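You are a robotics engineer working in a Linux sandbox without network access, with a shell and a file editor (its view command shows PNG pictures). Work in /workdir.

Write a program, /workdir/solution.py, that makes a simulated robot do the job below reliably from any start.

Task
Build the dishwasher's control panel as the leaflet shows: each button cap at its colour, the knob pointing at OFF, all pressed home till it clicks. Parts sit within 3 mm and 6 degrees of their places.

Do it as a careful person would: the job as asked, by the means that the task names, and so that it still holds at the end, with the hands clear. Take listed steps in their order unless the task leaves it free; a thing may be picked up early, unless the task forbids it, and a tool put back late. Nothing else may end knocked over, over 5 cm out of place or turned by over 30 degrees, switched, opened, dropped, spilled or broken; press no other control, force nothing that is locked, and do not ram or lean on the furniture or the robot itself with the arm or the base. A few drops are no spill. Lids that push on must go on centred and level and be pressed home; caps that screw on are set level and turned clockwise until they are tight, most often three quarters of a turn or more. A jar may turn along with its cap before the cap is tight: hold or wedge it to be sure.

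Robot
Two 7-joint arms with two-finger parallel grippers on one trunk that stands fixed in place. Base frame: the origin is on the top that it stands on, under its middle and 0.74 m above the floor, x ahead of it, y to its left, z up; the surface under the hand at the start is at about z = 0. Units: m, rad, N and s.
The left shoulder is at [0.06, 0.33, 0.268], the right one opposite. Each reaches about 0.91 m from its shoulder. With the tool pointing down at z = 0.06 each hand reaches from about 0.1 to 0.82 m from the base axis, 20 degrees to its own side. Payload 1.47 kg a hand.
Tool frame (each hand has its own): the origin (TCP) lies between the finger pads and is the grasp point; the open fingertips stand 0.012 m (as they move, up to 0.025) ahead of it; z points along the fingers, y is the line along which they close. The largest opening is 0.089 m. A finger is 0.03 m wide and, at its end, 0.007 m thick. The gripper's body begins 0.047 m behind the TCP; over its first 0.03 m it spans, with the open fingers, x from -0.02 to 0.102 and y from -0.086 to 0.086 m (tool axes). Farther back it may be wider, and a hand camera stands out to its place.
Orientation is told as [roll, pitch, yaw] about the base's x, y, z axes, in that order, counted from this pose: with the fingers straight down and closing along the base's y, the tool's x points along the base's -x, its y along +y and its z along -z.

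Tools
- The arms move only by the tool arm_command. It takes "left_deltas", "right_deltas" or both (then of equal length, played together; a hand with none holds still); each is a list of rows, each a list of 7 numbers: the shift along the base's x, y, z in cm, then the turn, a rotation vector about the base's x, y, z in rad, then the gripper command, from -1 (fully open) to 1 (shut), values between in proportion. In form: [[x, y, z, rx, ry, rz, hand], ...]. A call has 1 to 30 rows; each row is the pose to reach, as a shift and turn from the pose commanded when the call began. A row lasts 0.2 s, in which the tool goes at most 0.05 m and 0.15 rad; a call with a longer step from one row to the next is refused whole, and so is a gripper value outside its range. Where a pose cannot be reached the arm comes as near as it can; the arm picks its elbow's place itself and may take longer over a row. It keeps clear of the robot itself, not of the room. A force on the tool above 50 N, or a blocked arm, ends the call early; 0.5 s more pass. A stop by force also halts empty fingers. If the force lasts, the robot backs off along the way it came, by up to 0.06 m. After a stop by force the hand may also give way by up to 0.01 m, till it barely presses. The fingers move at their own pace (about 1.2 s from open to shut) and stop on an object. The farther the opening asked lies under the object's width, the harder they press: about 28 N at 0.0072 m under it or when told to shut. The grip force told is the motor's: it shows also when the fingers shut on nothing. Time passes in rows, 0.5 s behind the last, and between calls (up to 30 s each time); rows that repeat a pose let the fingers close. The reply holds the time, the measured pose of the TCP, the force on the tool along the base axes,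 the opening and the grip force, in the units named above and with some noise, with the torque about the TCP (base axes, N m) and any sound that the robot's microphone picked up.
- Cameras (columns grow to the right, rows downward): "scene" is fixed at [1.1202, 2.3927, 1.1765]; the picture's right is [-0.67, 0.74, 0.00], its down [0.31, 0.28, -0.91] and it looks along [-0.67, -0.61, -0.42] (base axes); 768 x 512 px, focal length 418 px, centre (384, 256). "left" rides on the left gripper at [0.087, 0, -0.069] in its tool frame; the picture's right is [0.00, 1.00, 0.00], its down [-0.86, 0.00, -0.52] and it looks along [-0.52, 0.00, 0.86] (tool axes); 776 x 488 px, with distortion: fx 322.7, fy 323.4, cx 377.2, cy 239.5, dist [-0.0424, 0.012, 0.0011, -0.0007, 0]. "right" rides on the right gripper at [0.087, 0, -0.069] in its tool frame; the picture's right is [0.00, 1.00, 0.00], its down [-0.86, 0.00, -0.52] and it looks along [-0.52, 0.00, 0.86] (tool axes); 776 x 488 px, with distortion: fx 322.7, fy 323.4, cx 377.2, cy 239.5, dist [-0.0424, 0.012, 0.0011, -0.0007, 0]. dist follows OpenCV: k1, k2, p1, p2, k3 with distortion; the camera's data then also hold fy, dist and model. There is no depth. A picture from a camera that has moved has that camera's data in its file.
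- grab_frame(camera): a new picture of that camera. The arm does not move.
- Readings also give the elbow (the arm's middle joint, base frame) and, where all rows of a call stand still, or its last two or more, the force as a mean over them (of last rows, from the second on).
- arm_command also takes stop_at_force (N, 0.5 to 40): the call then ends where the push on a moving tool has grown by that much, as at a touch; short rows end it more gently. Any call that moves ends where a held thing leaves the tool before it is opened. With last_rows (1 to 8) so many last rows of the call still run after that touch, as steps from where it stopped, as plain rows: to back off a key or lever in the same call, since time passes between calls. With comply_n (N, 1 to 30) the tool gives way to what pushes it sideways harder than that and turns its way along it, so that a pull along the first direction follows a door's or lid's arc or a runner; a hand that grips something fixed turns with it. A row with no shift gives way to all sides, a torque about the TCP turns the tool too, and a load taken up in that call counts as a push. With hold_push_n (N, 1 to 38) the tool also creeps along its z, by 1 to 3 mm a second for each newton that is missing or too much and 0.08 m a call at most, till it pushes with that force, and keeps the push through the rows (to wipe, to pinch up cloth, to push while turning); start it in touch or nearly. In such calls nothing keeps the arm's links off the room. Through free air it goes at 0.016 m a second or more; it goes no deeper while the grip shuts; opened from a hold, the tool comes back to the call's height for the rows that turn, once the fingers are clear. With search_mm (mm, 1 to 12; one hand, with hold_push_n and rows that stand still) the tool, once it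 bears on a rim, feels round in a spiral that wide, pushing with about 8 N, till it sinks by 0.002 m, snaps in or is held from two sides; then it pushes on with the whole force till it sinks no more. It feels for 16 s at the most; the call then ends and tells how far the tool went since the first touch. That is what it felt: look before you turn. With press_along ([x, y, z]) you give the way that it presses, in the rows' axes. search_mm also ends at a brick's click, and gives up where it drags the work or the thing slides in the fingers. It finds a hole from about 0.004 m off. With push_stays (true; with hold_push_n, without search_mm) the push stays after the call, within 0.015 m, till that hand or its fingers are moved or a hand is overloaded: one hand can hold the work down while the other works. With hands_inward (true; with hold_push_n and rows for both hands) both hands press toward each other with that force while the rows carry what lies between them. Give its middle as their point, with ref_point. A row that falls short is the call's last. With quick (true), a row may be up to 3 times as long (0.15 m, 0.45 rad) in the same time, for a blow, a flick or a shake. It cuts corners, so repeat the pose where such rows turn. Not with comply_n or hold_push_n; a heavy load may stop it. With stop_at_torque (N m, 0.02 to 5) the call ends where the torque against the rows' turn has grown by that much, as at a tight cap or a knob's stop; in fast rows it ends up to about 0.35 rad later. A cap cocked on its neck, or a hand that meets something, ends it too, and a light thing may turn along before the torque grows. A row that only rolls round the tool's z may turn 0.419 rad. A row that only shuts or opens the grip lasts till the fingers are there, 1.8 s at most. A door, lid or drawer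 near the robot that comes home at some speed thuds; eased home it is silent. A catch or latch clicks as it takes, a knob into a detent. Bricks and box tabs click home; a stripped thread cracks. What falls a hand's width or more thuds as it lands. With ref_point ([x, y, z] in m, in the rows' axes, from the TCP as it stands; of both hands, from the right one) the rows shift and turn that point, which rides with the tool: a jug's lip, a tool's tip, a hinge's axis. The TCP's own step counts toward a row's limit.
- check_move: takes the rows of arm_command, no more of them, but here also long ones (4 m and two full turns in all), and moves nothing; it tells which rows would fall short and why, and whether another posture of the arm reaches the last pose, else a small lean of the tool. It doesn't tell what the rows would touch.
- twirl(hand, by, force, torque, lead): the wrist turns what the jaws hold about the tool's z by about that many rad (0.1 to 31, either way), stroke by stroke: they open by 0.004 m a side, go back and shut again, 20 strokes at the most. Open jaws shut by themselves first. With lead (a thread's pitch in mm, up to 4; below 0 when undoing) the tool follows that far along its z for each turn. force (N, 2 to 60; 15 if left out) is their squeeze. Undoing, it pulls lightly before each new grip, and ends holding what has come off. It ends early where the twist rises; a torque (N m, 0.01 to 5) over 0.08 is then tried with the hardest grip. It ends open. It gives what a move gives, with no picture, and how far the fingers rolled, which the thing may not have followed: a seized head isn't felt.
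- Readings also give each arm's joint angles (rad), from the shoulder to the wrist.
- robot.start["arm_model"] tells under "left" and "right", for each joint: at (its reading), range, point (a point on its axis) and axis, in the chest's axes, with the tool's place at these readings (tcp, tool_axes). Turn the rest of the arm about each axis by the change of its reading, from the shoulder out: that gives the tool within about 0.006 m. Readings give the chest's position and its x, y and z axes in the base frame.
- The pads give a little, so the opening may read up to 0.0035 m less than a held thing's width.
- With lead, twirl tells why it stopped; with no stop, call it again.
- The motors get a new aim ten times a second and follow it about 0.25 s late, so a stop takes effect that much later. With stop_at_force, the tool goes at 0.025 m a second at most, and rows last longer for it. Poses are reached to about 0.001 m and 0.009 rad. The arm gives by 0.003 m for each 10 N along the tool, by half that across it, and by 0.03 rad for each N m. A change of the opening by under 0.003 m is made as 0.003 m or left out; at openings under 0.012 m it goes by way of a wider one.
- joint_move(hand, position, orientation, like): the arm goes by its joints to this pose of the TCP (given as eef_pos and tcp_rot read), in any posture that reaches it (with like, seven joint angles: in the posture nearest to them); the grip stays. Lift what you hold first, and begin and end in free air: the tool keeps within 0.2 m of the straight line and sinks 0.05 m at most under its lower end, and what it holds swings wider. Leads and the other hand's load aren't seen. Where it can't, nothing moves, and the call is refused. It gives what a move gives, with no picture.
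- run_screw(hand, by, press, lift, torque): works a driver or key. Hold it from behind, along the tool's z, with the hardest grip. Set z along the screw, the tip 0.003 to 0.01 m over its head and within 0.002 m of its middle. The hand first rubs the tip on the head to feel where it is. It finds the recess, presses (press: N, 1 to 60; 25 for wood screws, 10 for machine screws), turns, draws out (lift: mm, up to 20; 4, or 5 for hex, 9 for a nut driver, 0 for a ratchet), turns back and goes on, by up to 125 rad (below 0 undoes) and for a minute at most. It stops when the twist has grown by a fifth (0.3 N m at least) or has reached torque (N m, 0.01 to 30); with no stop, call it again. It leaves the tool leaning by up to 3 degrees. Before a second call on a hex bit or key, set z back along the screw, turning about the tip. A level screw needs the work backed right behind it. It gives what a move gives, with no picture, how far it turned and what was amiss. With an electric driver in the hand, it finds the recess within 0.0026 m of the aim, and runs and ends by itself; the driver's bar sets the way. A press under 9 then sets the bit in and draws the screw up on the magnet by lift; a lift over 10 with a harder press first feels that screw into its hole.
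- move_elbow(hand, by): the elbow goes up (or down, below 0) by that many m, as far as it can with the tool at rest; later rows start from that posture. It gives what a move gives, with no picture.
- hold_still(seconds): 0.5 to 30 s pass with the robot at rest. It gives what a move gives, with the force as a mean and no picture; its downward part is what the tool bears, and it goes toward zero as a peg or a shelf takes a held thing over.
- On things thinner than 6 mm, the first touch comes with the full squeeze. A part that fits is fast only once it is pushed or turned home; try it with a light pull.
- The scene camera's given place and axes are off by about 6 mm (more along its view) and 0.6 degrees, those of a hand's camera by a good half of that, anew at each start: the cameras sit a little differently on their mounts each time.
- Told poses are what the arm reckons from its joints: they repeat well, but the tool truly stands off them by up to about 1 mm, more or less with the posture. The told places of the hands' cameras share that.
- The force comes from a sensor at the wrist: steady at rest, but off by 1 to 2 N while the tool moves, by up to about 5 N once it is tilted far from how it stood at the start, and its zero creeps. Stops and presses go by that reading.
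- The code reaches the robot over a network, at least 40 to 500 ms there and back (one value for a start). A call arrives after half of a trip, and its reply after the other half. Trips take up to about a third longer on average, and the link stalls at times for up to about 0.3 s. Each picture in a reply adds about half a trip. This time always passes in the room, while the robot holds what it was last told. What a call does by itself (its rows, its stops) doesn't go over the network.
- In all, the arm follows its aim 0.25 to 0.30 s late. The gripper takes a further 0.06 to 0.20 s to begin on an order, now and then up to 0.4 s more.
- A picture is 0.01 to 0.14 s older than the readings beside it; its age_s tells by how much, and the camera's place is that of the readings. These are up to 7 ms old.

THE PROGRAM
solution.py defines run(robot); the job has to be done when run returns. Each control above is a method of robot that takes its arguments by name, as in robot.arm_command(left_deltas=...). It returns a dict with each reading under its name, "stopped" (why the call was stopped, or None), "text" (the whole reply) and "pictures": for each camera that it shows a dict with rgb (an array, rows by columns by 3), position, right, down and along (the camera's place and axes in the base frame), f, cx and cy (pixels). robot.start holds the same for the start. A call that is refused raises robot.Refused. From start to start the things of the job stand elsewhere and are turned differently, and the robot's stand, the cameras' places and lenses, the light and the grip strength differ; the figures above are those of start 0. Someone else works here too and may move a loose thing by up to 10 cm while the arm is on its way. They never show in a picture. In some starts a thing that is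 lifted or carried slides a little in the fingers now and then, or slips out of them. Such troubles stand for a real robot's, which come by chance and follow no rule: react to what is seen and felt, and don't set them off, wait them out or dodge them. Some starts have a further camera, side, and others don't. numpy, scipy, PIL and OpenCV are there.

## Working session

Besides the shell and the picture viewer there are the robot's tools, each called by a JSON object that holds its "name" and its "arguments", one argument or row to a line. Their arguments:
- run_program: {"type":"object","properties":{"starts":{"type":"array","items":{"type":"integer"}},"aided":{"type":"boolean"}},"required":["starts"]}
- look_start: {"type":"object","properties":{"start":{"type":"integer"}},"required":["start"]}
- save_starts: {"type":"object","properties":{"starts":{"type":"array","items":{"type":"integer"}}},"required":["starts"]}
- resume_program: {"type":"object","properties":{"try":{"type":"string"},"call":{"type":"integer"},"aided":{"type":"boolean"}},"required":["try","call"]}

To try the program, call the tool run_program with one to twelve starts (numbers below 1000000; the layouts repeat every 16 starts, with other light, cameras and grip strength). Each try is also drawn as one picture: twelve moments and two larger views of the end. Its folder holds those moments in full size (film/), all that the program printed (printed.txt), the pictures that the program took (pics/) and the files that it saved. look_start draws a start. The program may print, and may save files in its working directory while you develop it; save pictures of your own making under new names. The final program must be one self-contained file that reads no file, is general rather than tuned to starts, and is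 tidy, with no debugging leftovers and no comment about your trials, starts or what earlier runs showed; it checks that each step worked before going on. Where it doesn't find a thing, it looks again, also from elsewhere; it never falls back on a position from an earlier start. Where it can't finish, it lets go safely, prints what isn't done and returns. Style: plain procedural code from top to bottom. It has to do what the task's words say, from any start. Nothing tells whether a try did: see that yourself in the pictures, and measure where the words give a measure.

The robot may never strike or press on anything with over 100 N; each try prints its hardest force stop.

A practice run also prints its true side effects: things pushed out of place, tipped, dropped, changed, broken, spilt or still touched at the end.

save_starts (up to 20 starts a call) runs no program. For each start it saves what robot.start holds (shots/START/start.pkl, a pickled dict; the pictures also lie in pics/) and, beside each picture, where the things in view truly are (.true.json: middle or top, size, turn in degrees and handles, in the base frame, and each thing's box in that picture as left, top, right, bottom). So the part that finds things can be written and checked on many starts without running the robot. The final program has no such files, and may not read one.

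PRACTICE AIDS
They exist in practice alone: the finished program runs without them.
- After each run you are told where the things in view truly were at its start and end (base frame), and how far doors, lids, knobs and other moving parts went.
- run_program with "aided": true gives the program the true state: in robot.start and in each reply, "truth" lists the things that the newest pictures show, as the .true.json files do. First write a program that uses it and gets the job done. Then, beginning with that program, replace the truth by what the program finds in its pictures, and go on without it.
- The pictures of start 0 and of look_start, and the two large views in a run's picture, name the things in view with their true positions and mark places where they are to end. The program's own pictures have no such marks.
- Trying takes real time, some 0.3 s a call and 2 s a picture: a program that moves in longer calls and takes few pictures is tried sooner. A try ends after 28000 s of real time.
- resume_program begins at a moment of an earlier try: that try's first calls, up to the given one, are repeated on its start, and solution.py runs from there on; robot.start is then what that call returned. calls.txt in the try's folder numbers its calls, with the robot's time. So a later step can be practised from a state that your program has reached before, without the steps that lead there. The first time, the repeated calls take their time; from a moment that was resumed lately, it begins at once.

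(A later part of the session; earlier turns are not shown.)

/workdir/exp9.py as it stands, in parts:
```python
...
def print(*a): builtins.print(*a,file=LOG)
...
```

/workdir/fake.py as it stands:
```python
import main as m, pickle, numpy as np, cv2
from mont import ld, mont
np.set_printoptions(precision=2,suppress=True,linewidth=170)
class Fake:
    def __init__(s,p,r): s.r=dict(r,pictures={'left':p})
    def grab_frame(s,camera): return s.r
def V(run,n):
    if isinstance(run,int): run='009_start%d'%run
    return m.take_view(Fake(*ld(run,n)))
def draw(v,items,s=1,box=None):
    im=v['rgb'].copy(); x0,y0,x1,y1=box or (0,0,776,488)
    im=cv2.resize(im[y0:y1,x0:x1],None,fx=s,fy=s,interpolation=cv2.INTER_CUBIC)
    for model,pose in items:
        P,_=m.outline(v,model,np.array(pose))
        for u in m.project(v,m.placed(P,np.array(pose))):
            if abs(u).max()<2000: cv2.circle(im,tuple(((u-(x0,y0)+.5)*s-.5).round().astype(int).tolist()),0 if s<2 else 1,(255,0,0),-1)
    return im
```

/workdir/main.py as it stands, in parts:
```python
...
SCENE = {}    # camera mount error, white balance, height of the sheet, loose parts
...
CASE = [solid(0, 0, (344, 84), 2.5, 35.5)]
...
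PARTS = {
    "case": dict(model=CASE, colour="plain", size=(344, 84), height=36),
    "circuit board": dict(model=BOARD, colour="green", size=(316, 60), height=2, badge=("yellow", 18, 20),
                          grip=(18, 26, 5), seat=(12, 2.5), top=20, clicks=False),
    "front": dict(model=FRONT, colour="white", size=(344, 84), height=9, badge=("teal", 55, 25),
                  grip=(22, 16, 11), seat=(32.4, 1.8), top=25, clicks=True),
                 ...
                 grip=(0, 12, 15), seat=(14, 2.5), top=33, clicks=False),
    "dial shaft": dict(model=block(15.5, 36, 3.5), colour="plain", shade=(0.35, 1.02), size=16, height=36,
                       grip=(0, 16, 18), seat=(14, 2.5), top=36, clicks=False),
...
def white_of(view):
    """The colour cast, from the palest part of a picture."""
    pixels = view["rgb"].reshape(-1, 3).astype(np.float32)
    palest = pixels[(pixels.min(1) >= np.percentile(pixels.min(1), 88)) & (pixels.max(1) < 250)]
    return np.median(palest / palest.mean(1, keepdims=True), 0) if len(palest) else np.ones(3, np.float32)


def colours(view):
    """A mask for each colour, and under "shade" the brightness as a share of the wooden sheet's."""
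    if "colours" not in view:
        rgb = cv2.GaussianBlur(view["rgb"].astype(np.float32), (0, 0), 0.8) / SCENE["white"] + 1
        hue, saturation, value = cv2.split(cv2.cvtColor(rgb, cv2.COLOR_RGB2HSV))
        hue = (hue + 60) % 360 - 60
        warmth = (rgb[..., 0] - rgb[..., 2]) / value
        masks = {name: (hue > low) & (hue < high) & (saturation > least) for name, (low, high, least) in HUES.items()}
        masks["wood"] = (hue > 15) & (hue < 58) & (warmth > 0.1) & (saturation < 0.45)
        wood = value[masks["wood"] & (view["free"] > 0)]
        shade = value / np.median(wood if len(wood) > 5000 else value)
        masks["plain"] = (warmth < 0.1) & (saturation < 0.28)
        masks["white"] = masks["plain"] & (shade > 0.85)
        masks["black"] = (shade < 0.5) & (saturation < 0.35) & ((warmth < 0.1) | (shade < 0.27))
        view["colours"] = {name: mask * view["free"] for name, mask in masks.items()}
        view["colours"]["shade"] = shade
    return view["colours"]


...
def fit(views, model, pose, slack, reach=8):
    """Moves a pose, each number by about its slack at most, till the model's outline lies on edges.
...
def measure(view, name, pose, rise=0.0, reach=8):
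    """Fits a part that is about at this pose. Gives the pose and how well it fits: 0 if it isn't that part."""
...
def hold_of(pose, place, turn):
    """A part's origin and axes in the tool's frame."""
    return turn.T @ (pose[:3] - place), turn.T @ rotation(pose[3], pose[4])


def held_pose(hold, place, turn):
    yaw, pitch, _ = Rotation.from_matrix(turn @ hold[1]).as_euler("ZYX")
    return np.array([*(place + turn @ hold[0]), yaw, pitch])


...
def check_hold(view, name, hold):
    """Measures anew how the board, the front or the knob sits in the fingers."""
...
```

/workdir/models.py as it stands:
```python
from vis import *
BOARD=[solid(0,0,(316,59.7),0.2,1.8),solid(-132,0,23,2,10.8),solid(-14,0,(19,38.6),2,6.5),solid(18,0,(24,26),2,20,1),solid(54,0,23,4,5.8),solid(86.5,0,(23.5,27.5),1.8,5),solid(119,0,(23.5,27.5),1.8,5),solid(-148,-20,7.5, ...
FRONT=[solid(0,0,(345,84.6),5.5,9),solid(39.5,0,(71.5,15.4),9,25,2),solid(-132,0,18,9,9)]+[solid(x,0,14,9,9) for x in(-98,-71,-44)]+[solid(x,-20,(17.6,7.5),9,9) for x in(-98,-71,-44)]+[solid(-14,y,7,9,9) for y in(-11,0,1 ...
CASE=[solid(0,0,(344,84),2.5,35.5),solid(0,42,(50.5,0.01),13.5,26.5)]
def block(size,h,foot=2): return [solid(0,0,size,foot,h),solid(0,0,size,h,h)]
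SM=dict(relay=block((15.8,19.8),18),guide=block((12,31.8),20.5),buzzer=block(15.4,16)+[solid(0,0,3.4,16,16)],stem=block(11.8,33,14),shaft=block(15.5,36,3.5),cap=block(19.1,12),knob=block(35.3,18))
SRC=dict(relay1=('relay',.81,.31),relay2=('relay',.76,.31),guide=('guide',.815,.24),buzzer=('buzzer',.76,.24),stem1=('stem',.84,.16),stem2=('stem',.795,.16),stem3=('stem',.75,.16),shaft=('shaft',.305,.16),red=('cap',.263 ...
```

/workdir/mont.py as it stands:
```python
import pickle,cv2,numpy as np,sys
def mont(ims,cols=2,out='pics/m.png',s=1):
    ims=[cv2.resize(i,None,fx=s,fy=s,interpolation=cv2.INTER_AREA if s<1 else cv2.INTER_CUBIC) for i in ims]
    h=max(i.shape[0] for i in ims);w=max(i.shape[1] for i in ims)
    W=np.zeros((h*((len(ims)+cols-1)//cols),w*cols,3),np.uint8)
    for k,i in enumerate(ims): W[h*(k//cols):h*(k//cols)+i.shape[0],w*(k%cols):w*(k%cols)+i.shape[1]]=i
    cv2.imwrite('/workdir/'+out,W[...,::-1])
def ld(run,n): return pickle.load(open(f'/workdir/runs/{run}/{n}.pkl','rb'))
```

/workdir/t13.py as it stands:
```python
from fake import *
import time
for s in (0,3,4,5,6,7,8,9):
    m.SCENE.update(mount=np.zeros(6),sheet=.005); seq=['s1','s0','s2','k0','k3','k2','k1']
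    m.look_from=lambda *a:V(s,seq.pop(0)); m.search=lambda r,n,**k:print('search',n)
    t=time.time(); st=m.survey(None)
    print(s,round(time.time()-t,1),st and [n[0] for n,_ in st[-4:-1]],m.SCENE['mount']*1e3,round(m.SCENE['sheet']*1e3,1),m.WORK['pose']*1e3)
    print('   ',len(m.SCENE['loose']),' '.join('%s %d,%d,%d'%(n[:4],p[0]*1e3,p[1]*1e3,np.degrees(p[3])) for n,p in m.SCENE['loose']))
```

```bash
cd /workdir && python3 - <<'E'
s=open('main.py').read()
s=s.replace('dict(model=CASE, colour="plain"','dict(model=CASE, colour="grey"')
s=s.replace('''        masks["white"] = masks["plain"] & (shade > 0.85)
''','''        masks["white"] = masks["plain"] & (shade > 0.85)
        masks["grey"] = masks["plain"] & (shade <= 0.85)
''')
s=s.replace('shade=(0.35, 1.02)','shade=(0.55, 1.02)')
open('main.py','w').write(s)
E
cat > t14.py <<'E'
from fake import *
from models import SRC
M=pickle.load(open('cal.pkl','rb'))
N=dict(relay1='relay',relay2='relay',guide='light guide',buzzer='buzzer',stem1='stem',stem2='stem',stem3='stem',shaft='dial shaft',red='red cap',yellow='yellow cap',green='green cap',knob='knob',board='circuit board',front='front')
SRC.update(board=('board',.53,.305),front=('front',.53,.055))
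W={s:m.white_of(V(s,'s1')) for s in M}
def st(s): m.SCENE.update(mount=M[s][:6],sheet=M[s][6],white=W[s])
if __name__=='__main__':
  for p,n in N.items():
    o=[]
    for s in M:
        st(s); q,f=m.measure(V(s,p+'_0'),n,np.array([SRC[p][1]+.002,SRC[p][2]-.002,M[s][6],0.03*(p not in('board','front')),0])); o.append('%.2f(%.1f)'%(f,np.degrees(q[3])) if p in('knob','relay1','guide','board','front') else '%.2f'%f)
    print(p,*o)
  for p in('knob','board','front'):
    for s in M:
        if (s,p) in((8,'knob'),(7,'board'),(3,'front')): continue
        st(s); n=N[p]; q,f=m.measure(V(s,p+'_0'),n,np.array([*SRC[p][1:],M[s][6],0,0])); v1=V(s,p+'_1'); o,ax=m.hold_of(q,v1['tcp'],v1['tool']); h=(o*(1,0,1),ax); out=[]
        for k in '23':
            v=V(s,p+'_'+k); a=m.held_pose(h,v['tcp'],v['tool'])
            if p=='knob': b=m.held_pose(m.check_hold(v,n,h),v['tcp'],v['tool']); f=0
            else: b,f=m.fit([v],m.PARTS[n]['model'],a,(.002,0,.002,0.01,.03),12)
            out.append('%s %.2f'%((b-a)*1e3,f))
        print(p,s,*out)
E
python3 t13.py | cut -c1-260; python3 t14.py
```

```text
0 13.3 ['r', 'y', 'g'] [-0.87  0.1  -4.03 -0.18 -6.62  0.53] 8.2 [529.79 184.4    8.23  -2.23   0.  ]
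    14 circ 529,304,0 fron 529,53,0 rela 760,308,0 rela 810,308,0 ligh 815,238,0 buzz 760,238,0 stem 794,158,0 stem 749,159,0 stem 839,158,0 dial 305,160,0 knob 280,235,-6 red  262,310,0 yell 210,310,0 gree 315,310,0
3 14.1 ['r', 'y', 'g'] [-0.93  1.78  2.3  -4.96  1.03  7.54] 9.0 [529.81 185.26   8.97   0.13   0.  ]
    14 circ 529,305,0 fron 529,54,0 rela 810,310,0 rela 760,310,0 ligh 815,240,0 buzz 760,240,0 stem 794,160,0 stem 839,160,0 stem 749,160,0 dial 305,160,0 knob 280,235,-6 red  263,310,0 yell 211,310,0 gree 315,310,0
4 12.4 ['r', 'y', 'g'] [ 1.71  2.27 -1.64 -2.82  1.02  5.71] 8.8 [530.19 185.76   8.79   1.2    0.  ]
    14 circ 530,306,0 fron 530,55,0 rela 810,310,0 rela 760,310,0 ligh 815,240,0 buzz 760,240,0 stem 749,161,0 stem 794,161,0 stem 839,161,0 dial 305,160,0 knob 280,235,-5 red  263,310,0 yell 210,310,0 gree 315,310,0
5 14.3 ['r', 'y', 'g'] [ 4.27 -1.25  9.17 -4.08 -5.61 -2.17] 8.7 [530.9  184.68   8.73  -1.06   0.  ]
    14 circ 530,304,0 fron 530,53,0 rela 810,309,0 rela 760,309,0 ligh 815,239,0 buzz 760,239,0 stem 794,159,0 stem 750,159,0 stem 839,159,0 dial 306,160,0 knob 281,234,-7 red  263,309,0 yell 211,309,0 gree 316,309,0
6 13.8 ['r', 'y', 'g'] [ 2.54  0.79  3.09 -3.93 -1.56  0.16] 9.5 [529.95 185.63   9.55   1.45   0.  ]
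    14 circ 529,306,0 fron 530,54,0 rela 809,310,0 rela 760,310,0 ligh 815,240,0 buzz 760,240,0 stem 794,161,0 stem 749,161,0 stem 839,161,0 dial 305,160,0 knob 280,235,-7 red  263,310,0 yell 211,310,0 gree 315,310,0
7 12.2 ['r', 'y', 'g'] [-0.35 -0.45 -3.12  1.89  0.79 -4.95] 8.9 [530.39 184.7    8.87   1.75   0.  ]
    14 circ 530,305,0 fron 530,53,0 rela 810,309,0 rela 760,309,0 ligh 815,239,0 buzz 760,239,0 stem 840,160,0 stem 795,160,0 stem 750,160,0 dial 306,159,0 knob 280,234,-10 red  263,309,0 yell 211,309,0 gree 315,308,0
8 12.3 ['r', 'y', 'g'] [-0.21  4.12  2.54  3.35  3.59  2.12] 9.6 [530.92 185.52   9.64   2.8    0.  ]
    14 circ 530,306,0 fron 530,54,0 rela 810,311,0 rela 760,310,0 ligh 816,241,0 buzz 760,241,0 stem 751,161,0 stem 841,161,0 stem 796,161,0 dial 306,160,0 knob 281,234,-10 red  263,309,0 yell 211,309,0 gree 316,310,0
9 12.9 ['r', 'y', 'g'] [-1.9  -2.36 -3.41 -0.67 -2.18  5.45] 7.6 [530.76 185.09   7.62  -0.74   0.  ]
    14 circ 530,305,0 fron 530,54,0 rela 811,310,0 rela 761,310,0 ligh 816,240,0 buzz 761,239,0 stem 796,160,0 stem 751,160,0 stem 841,160,0 dial 307,160,0 knob 282,234,-8 red  264,309,0 yell 212,309,0 gree 316,309,0Traceback (most recent call last):
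  File "/workdir/t14.py", line 6, in <module>
    W={s:m.white_of(V(s,'s1')) for s in M}
                    ~^^^^^^^^
  File "/workdir/fake.py", line 9, in V
    return m.take_view(Fake(*ld(run,n)))
           ~~~~~~~~~~~^^^^^^^^^^^^^^^^^^
  File "/workdir/main.py", line 150, in take_view
    view["free"] = clear_of_fingers(view, ARM["reply"]["left_opening"])
                   ~~~~~~~~~~~~~~~~^^^^^^^^^^^^^^^^^^^^^^^^^^^^^^^^^^^^
  File "/workdir/main.py", line 184, in clear_of_fingers
    inner = project(view, pad @ view["tool"].T + view["tcp"])
  File "/workdir/main.py", line 161, in project
    eye, axes = camera(view, mount)
                ~~~~~~^^^^^^^^^^^^^
  File "/workdir/main.py", line 155, in camera
    mount = SCENE["mount"] if mount is None else mount
            ~~~~~^^^^^^^^^
KeyError: 'mount'
```

```bash
cd /workdir && sed -i 's/^W={s:m.white_of/m.SCENE["mount"]=np.zeros(6)\nW={s:m.white_of/' t14.py && python3 t14.py
```

```text
relay1 0.95(-0.4) 0.85(0.1) 0.94(0.1) 0.91(-0.3) 0.90(-0.2) 0.81(0.0) 0.88(0.2) 0.90(-0.5)
relay2 0.88 0.00 0.63 0.87 0.86 0.98 0.87 0.90
guide 0.87(-0.3) 0.88(-0.1) 0.77(-0.2) 0.90(-0.5) 0.92(-0.2) 0.88(0.1) 0.83(-0.1) 0.92(-0.0)
buzzer 0.74 0.70 0.72 0.59 0.69 0.76 0.59 0.59
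stem1 0.65 0.58 0.69 0.45 0.45 0.51 0.51 0.55
stem2 0.60 0.78 0.51 0.45 0.73 0.45 0.62 0.64
stem3 0.62 0.71 0.67 0.69 0.53 0.53 0.65 0.65
shaft 0.57 0.57 0.59 0.56 0.57 0.60 0.59 0.61
red 0.57 0.46 0.56 0.57 0.53 0.66 0.49 0.59
yellow 0.57 0.49 0.50 0.50 0.34 0.50 0.44 0.51
green 0.60 0.54 0.59 0.53 0.54 0.65 0.56 0.68
knob 0.62(-5.7) 0.61(-6.5) 0.69(-5.9) 0.55(-4.8) 0.62(-6.2) 0.62(-6.2) 0.00(-114.0) 0.52(-9.5)
board 0.52(-0.0) 0.53(0.0) 0.57(0.1) 0.67(-0.0) 0.60(0.1) 0.00(1.0) 0.52(0.2) 0.57(-0.0)
front 0.73(-0.0) 0.81(0.1) 0.80(0.1) 0.74(0.0) 0.80(0.1) 0.73(0.1) 0.67(0.2) 0.70(-0.0)
knob 0 [ -0.   -0.    0.  -53.3   0. ] 0.00 [ -0.    -0.     0.   -28.01   0.  ] 0.00
knob 3 [ -0.    -0.     0.   -15.53   0.  ] 0.00 [ -0.    -0.     0.   -25.85   0.  ] 0.00
knob 4 [ -0.     0.     0.   -26.93   0.  ] 0.00 [-0.    0.    0.   82.94  0.  ] 0.00
knob 5 [ -0.    -0.     0.   -42.06   0.  ] 0.00 [ -0.     0.     0.   -39.74   0.  ] 0.00
knob 6 [ -0.    -0.     0.   -26.36   0.  ] 0.00 [ -0.    -0.     0.   -29.65   0.  ] 0.00
knob 7 [ -0.    -0.     0.   -23.86   0.  ] 0.00 [ -0.    -0.     0.   -43.23   0.  ] 0.00
knob 9 [ -0.    -0.     0.   -37.86   0.  ] 0.00 [ -0.    -0.     0.   -10.66   0.  ] 0.00
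board 0 [-0.09  0.    1.04 -0.95  4.76] 0.62 [-0.04  0.    1.27 -0.85  2.  ] 0.58
board 3 [0.31 0.   0.96 1.08 4.22] 0.52 [ 0.58  0.    0.46  1.1  11.73] 0.37
board 4 [ 0.37  0.    0.92 -1.4   3.64] 0.61 [ 0.38  0.    1.1  -1.16  0.66] 0.59
board 5 [ 0.31  0.    0.83 -1.12  3.3 ] 0.62 [ 0.33  0.    1.01 -1.13 -0.19] 0.54
board 6 [-0.11  0.    0.71 -1.93  4.48] 0.63 [-0.09  0.    1.05 -2.27  0.45] 0.54
board 8 [ 0.31  0.    0.92 -3.36  4.97] 0.59 [ 0.34  0.    1.09 -2.68  2.02] 0.62
board 9 [-0.29  0.    0.98 -2.67  2.31] 0.66 [-0.26  0.    1.1  -2.03  0.63] 0.58
front 0 [-0.26  0.    0.21  2.09  0.7 ] 0.65 [-0.33  0.    0.16  1.58  1.55] 0.70
front 4 [ 0.32  0.    0.34 -0.96  1.47] 0.73 [ 0.25  0.    0.32 -0.97  1.51] 0.74
front 5 [-0.24  0.    0.19 -0.1   0.11] 0.67 [-0.35  0.    0.14 -0.49  0.09] 0.71
front 6 [-0.53  0.    0.14 -0.89  0.59] 0.65 [-0.61  0.    0.12 -1.12  0.53] 0.69
front 7 [ 0.03  0.    0.35 -2.75 -0.11] 0.72 [ 0.05  0.    0.44 -2.62 -0.12] 0.78
front 8 [ 0.27  0.    0.45 -2.23  0.15] 0.62 [ 0.24  0.    0.46 -2.67  0.56] 0.67
front 9 [ 0.    0.    0.26 -0.38 -1.27] 0.69 [-0.15  0.    0.22 -0.49 -0.9 ] 0.68
```

```bash
cd /workdir; wc -l main.py
```

```text
906 main.py
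```

```bash
cd /workdir; sed -n 1,400p main.py
```

```text
"""Builds the dishwasher's control panel with the left hand and its camera.

Parts are found by colour and shape, and measured by fitting their outlines to the picture.
Each one is gripped, lowered into its place by touch, let go and pressed home with the fingertips.
A pose is (x, y, z of the foot, yaw, pitch) in the base frame; sizes in the tables are in mm.
"""
import cv2
import numpy as np
from scipy.optimize import least_squares
from scipy.spatial.transform import Rotation

MM = 0.001
UP = np.array([0.0, 0.0, 1.0])
SHOULDER = np.array([0.06, 0.33])
CAMERA_PLACE = np.array([0.087, 0.0, -0.069])
CAMERA_AXES = np.array([[0, 1, 0], [-0.8559, 0, -0.5171], [-0.5171, 0, 0.8559]])
FULL_OPENING = 0.089
FINGERTIP = 0.025
CARRY_HEIGHT = 0.078
HOVER = 0.024
MAX_LEAN = 0.46
LOOKOUTS = [(0.47, 0.2), (0.24, 0.2), (0.7, 0.2), (0.8, 0.33), (0.8, 0.05), (0.5, 0.03), (0.28, 0.05), (0.5, 0.38)]
NUDGES = [(0, 0), (0, 0), (2, 0), (-2, 0), (0, 2), (0, -2)]

ARM = {}      # commanded pose and opening, last reply, whether a click was heard
SCENE = {}    # camera mount error, white balance, height of the sheet, loose parts
WORK = {}     # pose of the case, what covers it, and pictures of it since it was last touched


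# ---------------------------------------------------------------- the parts

def solid(x, y, size, low, high, bevel=0.0):
    """Corners of an upright box (size is length and width) or cylinder (size is the diameter)."""
    if np.ndim(size):
        unit = np.array([[1, 1], [-1, 1], [-1, -1], [1, -1]])
    else:
        angle = np.arange(32) * np.pi / 16
        unit = np.c_[np.cos(angle), np.sin(angle)]
    half = np.array(size) / 2
    rings = [(half, low), (half, high - bevel), (half - bevel, high)]
    return MM * np.vstack([np.c_[unit * h + (x, y), np.full(len(unit), z)] for h, z in rings])


def block(size, height, foot=2.0):
    """Outline and top face of a plain part; its glossy foot mirrors the sheet and doesn't show."""
    return [solid(0, 0, size, foot, height), solid(0, 0, size, height, height)]


BUTTONS = (-44, -71, -98)
DIAL = -132
CASE = [solid(0, 0, (344, 84), 2.5, 35.5)]
BOARD = ([solid(0, 0, (316, 59.7), 0.2, 1.8), solid(18, 0, (24, 26), 2, 20, 1), solid(DIAL - 0.4, 0, 23.2, 2, 10.8),
          solid(-14, 0, (19, 38.6), 2, 6.5), solid(54.2, 0, 23, 4, 5.8), solid(54.2, 0, 18.1, 5.8, 5.8),
          solid(-148, -20, 7.5, 1.6, 1.6), solid(148, 0, 7.5, 1.6, 1.6)]
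         + [solid(x, 0, (23.3, 27.4), 1.8, 4.8) for x in (86.4, 119.4)]
         + [solid(x, 0, 17.4, 2, 11) for x in BUTTONS])
FRONT = ([solid(0, 0, (345, 84.6), 5.5, 9), solid(39.5, 0, (71.5, 15.4), 9, 25, 2), solid(DIAL, 0, 18, 9, 9)]
         + [solid(x, 0, 14, 9, 9) for x in BUTTONS]
         + [solid(x, -20, (17.6, 7.5), 9, 9) for x in BUTTONS]
         + [solid(-14, y, 7, 9, 9) for y in (-11, 0, 11)])
POINTER = solid(0, -10, (3, 14), 18, 18)

# size, height: of the main body.  grip: where along it, how wide, and fingertips' height over its foot.
# seat: height of its foot when it rests in its place, and the leeway of that.  top: of what is pressed, over its foot.
PARTS = {
    "case": dict(model=CASE, colour="grey", size=(344, 84), height=36),
    "circuit board": dict(model=BOARD, colour="green", size=(316, 60), height=2, badge=("yellow", 18, 20),
                          grip=(18, 26, 5), seat=(12, 2.5), top=20, clicks=False),
    "front": dict(model=FRONT, colour="white", size=(344, 84), height=9, badge=("teal", 55, 25),
                  grip=(22, 16, 11), seat=(32.4, 1.8), top=25, clicks=True),
    "relay": dict(model=block((15.8, 19.8), 18), colour="blue", size=(16, 20), height=18,
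                  grip=(0, 20, 6), seat=(15.3, 1.7), top=18, clicks=True),
    "light guide": dict(model=block((12, 31.8), 20.5), colour="orange", size=(12, 32), height=20,
                        grip=(0, 32, 8), seat=(14, 2.5), top=28, clicks=False),
    "buzzer": dict(model=block(15.4, 16) + [solid(0, 0, 3.4, 16, 16)], colour="black", size=16, height=16,
                   grip=(0, 16, 6), seat=(15.3, 1.7), top=16, clicks=True),
    "stem": dict(model=block(11.8, 33, 14), colour="plain", shade=(0.98, 9), size=12, height=33,
                 grip=(0, 12, 15), seat=(14, 2.5), top=33, clicks=False),
    "dial shaft": dict(model=block(15.5, 36, 3.5), colour="plain", shade=(0.55, 1.02), size=16, height=36,
                       grip=(0, 16, 18), seat=(14, 2.5), top=36, clicks=False),
    "knob": dict(model=block(35.3, 18), colour="black", size=36, height=18,
                 grip=(0, 36, 4), seat=(41.5, 2.5), top=18, clicks=True),
    **{colour + " cap": dict(model=block(19.1, 12), colour=colour, size=20, height=12,
                             grip=(0, 19.6, 2.5), seat=(41.5, 2.5), top=12, clicks=True)
       for colour in ("red", "yellow", "green")},
}
LONG = ("case", "circuit board", "front")
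ONE_WAY_ROUND = ("circuit board", "front", "knob")

# Range of hue in degrees, and least saturation.
HUES = {"red": (-20, 15, 0.3), "orange": (17, 36, 0.5), "yellow": (38, 62, 0.42), "green": (105, 160, 0.17),
        "teal": (162, 195, 0.25), "blue": (200, 240, 0.3)}


# ---------------------------------------------------------------- geometry

def rotation(yaw, pitch=0.0):
    return Rotation.from_euler("yz", [pitch, yaw]).as_matrix()


def tool_turn(yaw, lean):
    """The tool's axes with the camera on the far side and the fingers leaning outward by lean."""
    return rotation(yaw, -lean) @ np.diag([1.0, -1.0, -1.0])


def placed(points, pose):
    return np.asarray(points) @ rotation(pose[3], pose[4]).T + pose[:3]


def wrap(angle, period=2 * np.pi):
    return (angle + period / 2) % period - period / 2


def angle_between(turn, other):
    return Rotation.from_matrix(turn @ other.T).magnitude()


def lean_for(point):
    """The lean at which the arm reaches a point on the sheet."""
    distance = np.linalg.norm(point[:2] - SHOULDER)
    return np.interp(distance, [0.1, 0.13, 0.152, 0.204, 0.256, 0.66, 0.7, 0.755, 0.8, 0.83, 0.86, 0.89],
                     [-0.55, -0.42, -0.3, -0.12, 0, 0, 0.15, 0.3, 0.42, 0.55, 0.7, 0.95])


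def gap_to(points, name, pose):
    """Level distance of each point from a part."""
    local = (points - pose[:2]) @ rotation(pose[3])[:2, :2]
    half = MM * np.array(PARTS[name]["size"]) / 2
    if half.ndim:
        return np.linalg.norm(np.maximum(np.abs(local) - half, 0), axis=1)
    return np.linalg.norm(local, axis=1) - half


def clearance(points):
    """Least distance of the points from the loose parts and the case, whose walls need more room."""
    gaps = [gap_to(points, name, pose).min() for name, pose in SCENE["loose"]]
    return min(gaps + [gap_to(points, "case", WORK["pose"]).min() - 0.012])


# ---------------------------------------------------------------- pictures

def take_view(robot):
    """A picture of the left camera, whose place is reckoned from the reading of the tool."""
    reply = note(robot.grab_frame(camera="left"))
    picture = reply["pictures"]["left"]
    u, _, vt = np.linalg.svd(np.array([picture["right"], picture["down"], picture["along"]]).T)
    log = cv2.GaussianBlur(np.log(picture["rgb"].astype(np.float32) + 40), (0, 0), 0.7)
    view = dict(picture, axes=u @ vt, tool=u @ vt @ CAMERA_AXES, tcp=tool_place(),
                tone=log @ np.float32([[0.2, 0.2, 0.2], [1, -1, 0], [0.5, 0.5, -1]]).T)
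    view["free"] = clear_of_fingers(view, ARM["reply"]["left_opening"])
    return view


def camera(view, mount=None):
    mount = SCENE["mount"] if mount is None else mount
    eye = view["tcp"] + view["tool"] @ CAMERA_PLACE + view["axes"] @ mount[:3]
    return eye, view["axes"] @ Rotation.from_rotvec(mount[3:]).as_matrix()


def project(view, points, mount=None):
    eye, axes = camera(view, mount)
    local = (points - eye) @ axes
    depth = np.maximum(local[..., 2], 1e-3)
    x, y = local[..., 0] / depth, local[..., 1] / depth
    k1, k2, p1, p2 = view["dist"][:4]
    r2 = np.minimum(x * x + y * y, 4)
    scale = 1 + k1 * r2 + k2 * r2 * r2
    return np.stack([view["f"] * (x * scale + 2 * p1 * x * y + p2 * (r2 + 2 * x * x)) + view["cx"],
                     view["fy"] * (y * scale + p1 * (r2 + 2 * y * y) + 2 * p2 * x * y) + view["cy"]], -1)


def lookup(image, pixels):
    """The image's values at these pixels; zero outside it."""
    grid = np.clip(pixels, -1e4, 1e4).astype(np.float32).reshape(-1, pixels.shape[-2], 2)
    return cv2.remap(image, grid, None, cv2.INTER_LINEAR).reshape(pixels.shape[:-1] + image.shape[2:])


def clear_of_fingers(view, opening):
    mask = np.zeros(view["rgb"].shape[:2], np.uint8)
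    mask[5:-5, 5:-5] = 1
    tip = np.interp(opening, [0.04, 0.067, FULL_OPENING], [FINGERTIP, 0.02, 0.012])
    for side in (-1, 1):
        pad = np.array([(0.015, 0, 0), (-0.015, 0, 0), (-0.015, 0, -0.055)]) + (0, side * opening / 2, tip)
        inner = project(view, pad @ view["tool"].T + view["tcp"])
        outer = inner[0] + np.array([(280, 260), (135, 112), (92, 85), (58, 38), (24, -2)]) * (side, 1)
        cv2.fillPoly(mask, [np.vstack([inner, (inner[2, 0], outer[0, 1]), outer]).astype(np.int32)], 0)
    return cv2.erode(mask, np.ones((5, 5), np.uint8)).astype(np.float32)


def white_of(view):
    """The colour cast, from the palest part of a picture."""
    pixels = view["rgb"].reshape(-1, 3).astype(np.float32)
    palest = pixels[(pixels.min(1) >= np.percentile(pixels.min(1), 88)) & (pixels.max(1) < 250)]
    return np.median(palest / palest.mean(1, keepdims=True), 0) if len(palest) else np.ones(3, np.float32)


def colours(view):
    """A mask for each colour, and under "shade" the brightness as a share of the wooden sheet's."""
    if "colours" not in view:
        rgb = cv2.GaussianBlur(view["rgb"].astype(np.float32), (0, 0), 0.8) / SCENE["white"] + 1
        hue, saturation, value = cv2.split(cv2.cvtColor(rgb, cv2.COLOR_RGB2HSV))
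        hue = (hue + 60) % 360 - 60
        warmth = (rgb[..., 0] - rgb[..., 2]) / value
        masks = {name: (hue > low) & (hue < high) & (saturation > least) for name, (low, high, least) in HUES.items()}
        masks["wood"] = (hue > 15) & (hue < 58) & (warmth > 0.1) & (saturation < 0.45)
        wood = value[masks["wood"] & (view["free"] > 0)]
        shade = value / np.median(wood if len(wood) > 5000 else value)
        masks["plain"] = (warmth < 0.1) & (saturation < 0.28)
        masks["white"] = masks["plain"] & (shade > 0.85)
        masks["grey"] = masks["plain"] & (shade <= 0.85)
        masks["black"] = (shade < 0.5) & (saturation < 0.35) & ((warmth < 0.1) | (shade < 0.27))
        view["colours"] = {name: mask * view["free"] for name, mask in masks.items()}
        view["colours"]["shade"] = shade
    return view["colours"]


def colour_share(view, colour, pose, x, y, z, radius):
    """How much of a level patch on a part has this colour; None where it is out of sight."""
    patch = MM * np.array([(x + i * radius, y + j * radius, z) for i in (-1, 0, 1) for j in (-1, 0, 1)])
    pixels = project(view, placed(patch, pose))
    seen = lookup(view["free"], pixels) > 0.99
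    return lookup(colours(view)[colour], pixels)[seen].mean() if seen.sum() > 2 else None


# ---------------------------------------------------------------- fitting outlines

def outline(view, model, pose):
    """Points on the outlines of a model's solids and the way these run there, in the model's frame."""
    eye = camera(view)[0]
    points, ways = [], []
    for corners in model:
        rays = placed(corners, pose) - eye
        hull = cv2.convexHull((rays[:, :2] / -rays[:, 2:]).astype(np.float32), returnPoints=False)
        ring = corners[hull[:, 0]]
        sides = np.roll(ring, -1, 0) - ring
        lengths = np.linalg.norm(sides, axis=1)
        ends = np.cumsum(lengths)
        count = int(np.clip(ends[-1] / 0.002, 12, 140))
        at = (np.arange(count) + 0.5) * ends[-1] / count
        i = np.searchsorted(ends, at)
        ways.append(sides[i] / lengths[i, None])
        points.append(ring[i] + ways[-1] * (at - ends[i] + lengths[i])[:, None])
    return np.vstack(points), np.vstack(ways)


def match_edges(view, model, pose, reach):
    """Looks up to reach pixels across the outline for edges.

    Gives the model's points that have one, the edges' pixels and normals, and how many points were in sight.
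    """
    points, ways = outline(view, model, pose)
    pixels = project(view, placed(points, pose))
    seen = lookup(view["free"], pixels) > 0.99
    points, ways, pixels = points[seen], ways[seen], pixels[seen]
    if not len(points):
        return points, pixels, pixels, 0
    along = project(view, placed(points + 1e-4 * ways, pose)) - pixels
    along /= np.linalg.norm(along, axis=1, keepdims=True) + 1e-12
    normal = np.c_[-along[:, 1], along[:, 0]]
    steps = np.arange(-reach - 1.5, reach + 1.51, 0.5)
    rays = pixels[:, None] + normal[:, None] * steps[:, None]
    profile = sum(lookup(view["tone"], rays + k * along[:, None]) for k in (-1.2, 0, 1.2)) / 3
    slope = np.linalg.norm(profile[:, 4:] - profile[:, :-4], axis=2) * (lookup(view["free"], rays[:, 2:-2]) > 0.5)
    best = (slope[:, 1:-1] / (1 + 0.5 * (steps[3:-3] / reach) ** 2)).argmax(1) + 1
    before, peak, after = (slope[np.arange(len(best)), best + k] for k in (-1, 0, 1))
    shift = steps[best + 2] + 0.25 * np.clip((before - after) / np.minimum(before - 2 * peak + after, -1e-6), -2, 2)
    good = (peak > 0.03) & (np.minimum(before, after) > 0) & (peak >= 0.98 * np.maximum(before, after))
    return points[good], (pixels + normal * shift[:, None])[good], normal[good], len(points)


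def misfit(view, edges, pose, mount=None):
    points, found, normal, _ = edges
    return ((project(view, placed(points, pose), mount) - found) * normal).sum(1)


def fit(views, model, pose, slack, reach=8):
    """Moves a pose, each number by about its slack at most, till the model's outline lies on edges.

    Gives the pose and the share of the outline in sight that does.
    """
    pose, slack, change = np.array(pose, float), np.array(slack, float), np.zeros(5)
    for within in (reach, reach / 2, 2.5, 1.5):
        within = max(round(2 * within) / 2, 1.5)
        edges = [match_edges(view, model, pose + change * slack, within) for view in views]

        def residual(c):
            return np.concatenate([misfit(v, e, pose + c * slack) for v, e in zip(views, edges)] + [c])

        result = least_squares(residual, change, loss="cauchy", f_scale=within / 3, max_nfev=12)
        change = result.x
    return pose + change * slack, (np.abs(result.fun[:-5]) < 1).sum() / max(sum(e[3] for e in edges), 20)


def pointer_yaw(view, pose):
    """The yaw of the knob, taken as 0 where its white line points along -y."""
    yaws = np.radians(np.arange(-180, 180, 3))
    spokes = [[(r * np.sin(a), -r * np.cos(a), 18) for r in range(5, 15)] for a in yaws]
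    bright = lookup(view["tone"][..., 0].copy(), project(view, MM * np.array(spokes) + pose[:3]))
    return yaws[np.percentile(bright, 30, axis=1).argmax()]


def measure(view, name, pose, rise=0.0, reach=8):
    """Fits a part that is about at this pose. Gives the pose and how well it fits: 0 if it isn't that part."""
    part = PARTS[name]
    is_box = np.ndim(part["size"]) > 0
    pose, share = fit([view], part["model"], pose, (0.005, 0.005, rise, 0.08 * is_box, 0), reach)
    if name == "knob":
        pose[3] = pointer_yaw(view, pose)
        pose, share = fit([view], part["model"] + [POINTER], pose, (0.002, 0.002, 0, 0.1, 0), 3)
    colour, x, z = part.get("badge", (part["colour"], 0, part["height"]))
    coloured = colour_share(view, colour, pose, x, 0, z, min(np.min(part["size"]) / 4, 5))
    return pose, share if name == "case" or (coloured or 0) > 0.3 else 0.0


# ---------------------------------------------------------------- finding things

def stencils(size, yaw, step):
    """Weights that average over a part's footprint, and over a band round it."""
    half = MM * np.array(size) / 2
    count = int((np.linalg.norm(half) + 5 * step) / step)
    grid = np.stack(np.meshgrid(*[np.arange(-count, count + 1) * step] * 2), -1) @ rotation(yaw)[:2, :2]
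    outside = (np.abs(grid) - half).max(-1) if half.ndim else np.linalg.norm(grid, axis=-1) - half
    masks = outside < -0.3 * step, (outside > 0.7 * step) & (outside < 4 * step)
    return [(mask / mask.sum()).astype(np.float32) for mask in masks]


def candidates(view, name, z):
    """Rough poses at which a picture shows a patch of a part's colour and shape."""
    part, masks = PARTS[name], colours(view)
    step, span, yaws = (0.004, 0.44, 45) if name in LONG else (0.0015, 0.3, 8 if np.ndim(part["size"]) else 1)
    eye, axes = camera(view)
    middle = eye + axes[:, 2] * (z - eye[2]) / axes[2, 2]
    x, y = np.meshgrid(*[middle[k] + np.arange(-span, span, step) for k in (0, 1)])
    levels = [project(view, np.stack([x, y, np.full_like(x, z + h * MM * part["height"])], -1)) for h in (0.45, 1)]
    own, wood, seen = (sum(lookup(mask, level) for level in levels) / 2
                       for mask in (masks[part["colour"]], masks["wood"], view["free"]))
    score, best_yaw = np.zeros(x.shape), np.zeros(x.shape)
    for yaw in np.arange(yaws) * np.pi / yaws - np.pi / 2 * (yaws > 1):
        inside, band = stencils(part["size"], yaw, step)
        own_in, seen_in, own_by, seen_by, wood_by = (
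            cv2.filter2D(image, -1, weights, borderType=cv2.BORDER_CONSTANT)
            for image, weights in ((own, inside), (seen, inside), (own, band), (seen, band), (wood, band)))
        value = own_in / np.maximum(seen_in, 0.9) - own_by / np.maximum(seen_by, 0.3)
        if z < SCENE["sheet"] + 0.005:
            value *= wood_by > 0.25 * np.maximum(seen_by, 0.3)
        best_yaw[value > score] = yaw
        score = np.maximum(score, value)
    poses = []
    while score.max() > 0.3 and len(poses) < (2 if name in LONG else 8):
        peak = np.unravel_index(score.argmax(), score.shape)
        poses.append(np.array([x[peak], y[peak], z, best_yaw[peak], 0]))
        score[gap_to(np.c_[x.ravel(), y.ravel()], name, poses[-1]).reshape(x.shape) < 0.01] = 0
    return poses


def spot(view, name, z=None, rise=0.0):
    """The poses of all parts of one kind that stand upright in a picture, best first."""
    part, found = PARTS[name], []
    for rough in candidates(view, name, SCENE["sheet"] if z is None else z):
        ways = (0, np.pi) if "badge" in part else (0,)
        pose, share = max((measure(view, name, rough + (0, 0, 0, way, 0), rise, 8 if name in LONG else 4)
                           for way in ways), key=lambda result: result[1])
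        low, high = part.get("shade", (-1, 9))
        shade = colour_share(view, "shade", pose, 0, 0, part["height"], 2) or 0
        if share > (0.3 if name in LONG else 0.45) and low < shade < high:
            found.append((share, pose))
    return [pose for _, pose in sorted(found, key=lambda result: -result[0])]


def look_from(robot, eye, yaw, lean):
    turn = tool_turn(yaw, lean)
    rise_to_carry_height(robot)
    move(robot, eye - turn @ CAMERA_PLACE, turn)
    return take_view(robot)


def look_at(robot, x, y):
    """A picture from high above, with this place on the sheet near its middle."""
    marks = [0.13, 0.24, 0.47, 0.7, 0.95]
    eye = (np.interp(x, marks, [0.34, 0.36, 0.5, 0.7, 0.8]), np.clip(y, 0, 0.45), np.interp(x, [0.5, 0.9], [0.36, 0.3]))
    return look_from(robot, np.array(eye), 0, np.interp(x, marks, [0.1, 0.2, 0.45, 0.55, 0.7]))


def search(robot, name, near=None, z=None, rise=0.0):
    """Looks for a part, first where it was last, then from elsewhere. Gives its pose or None."""
    set_opening(robot, FULL_OPENING)
    for x, y in ([] if near is None else [near[:2]]) + LOOKOUTS:
        found = spot(look_at(robot, x, y), name, z, rise)
        if found:
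            return found[0] if near is None else min(found, key=lambda pose: np.linalg.norm(pose[:2] - near[:2]))
    return None


def calibrate(views, poses):
    """Fits the camera's mount, the sheet's height and the long parts' poses to pictures from several sides."""
    def unpack(x):
        return [np.array([a, b, x[6], yaw, 0]) for a, b, yaw in x[7:].reshape(-1, 3)]

    x = np.r_[SCENE["mount"], SCENE["sheet"], np.ravel([pose[[0, 1, 3]] for pose in poses])]
    for reach in (18, 12, 8, 5, 3, 2, 1.5):
```

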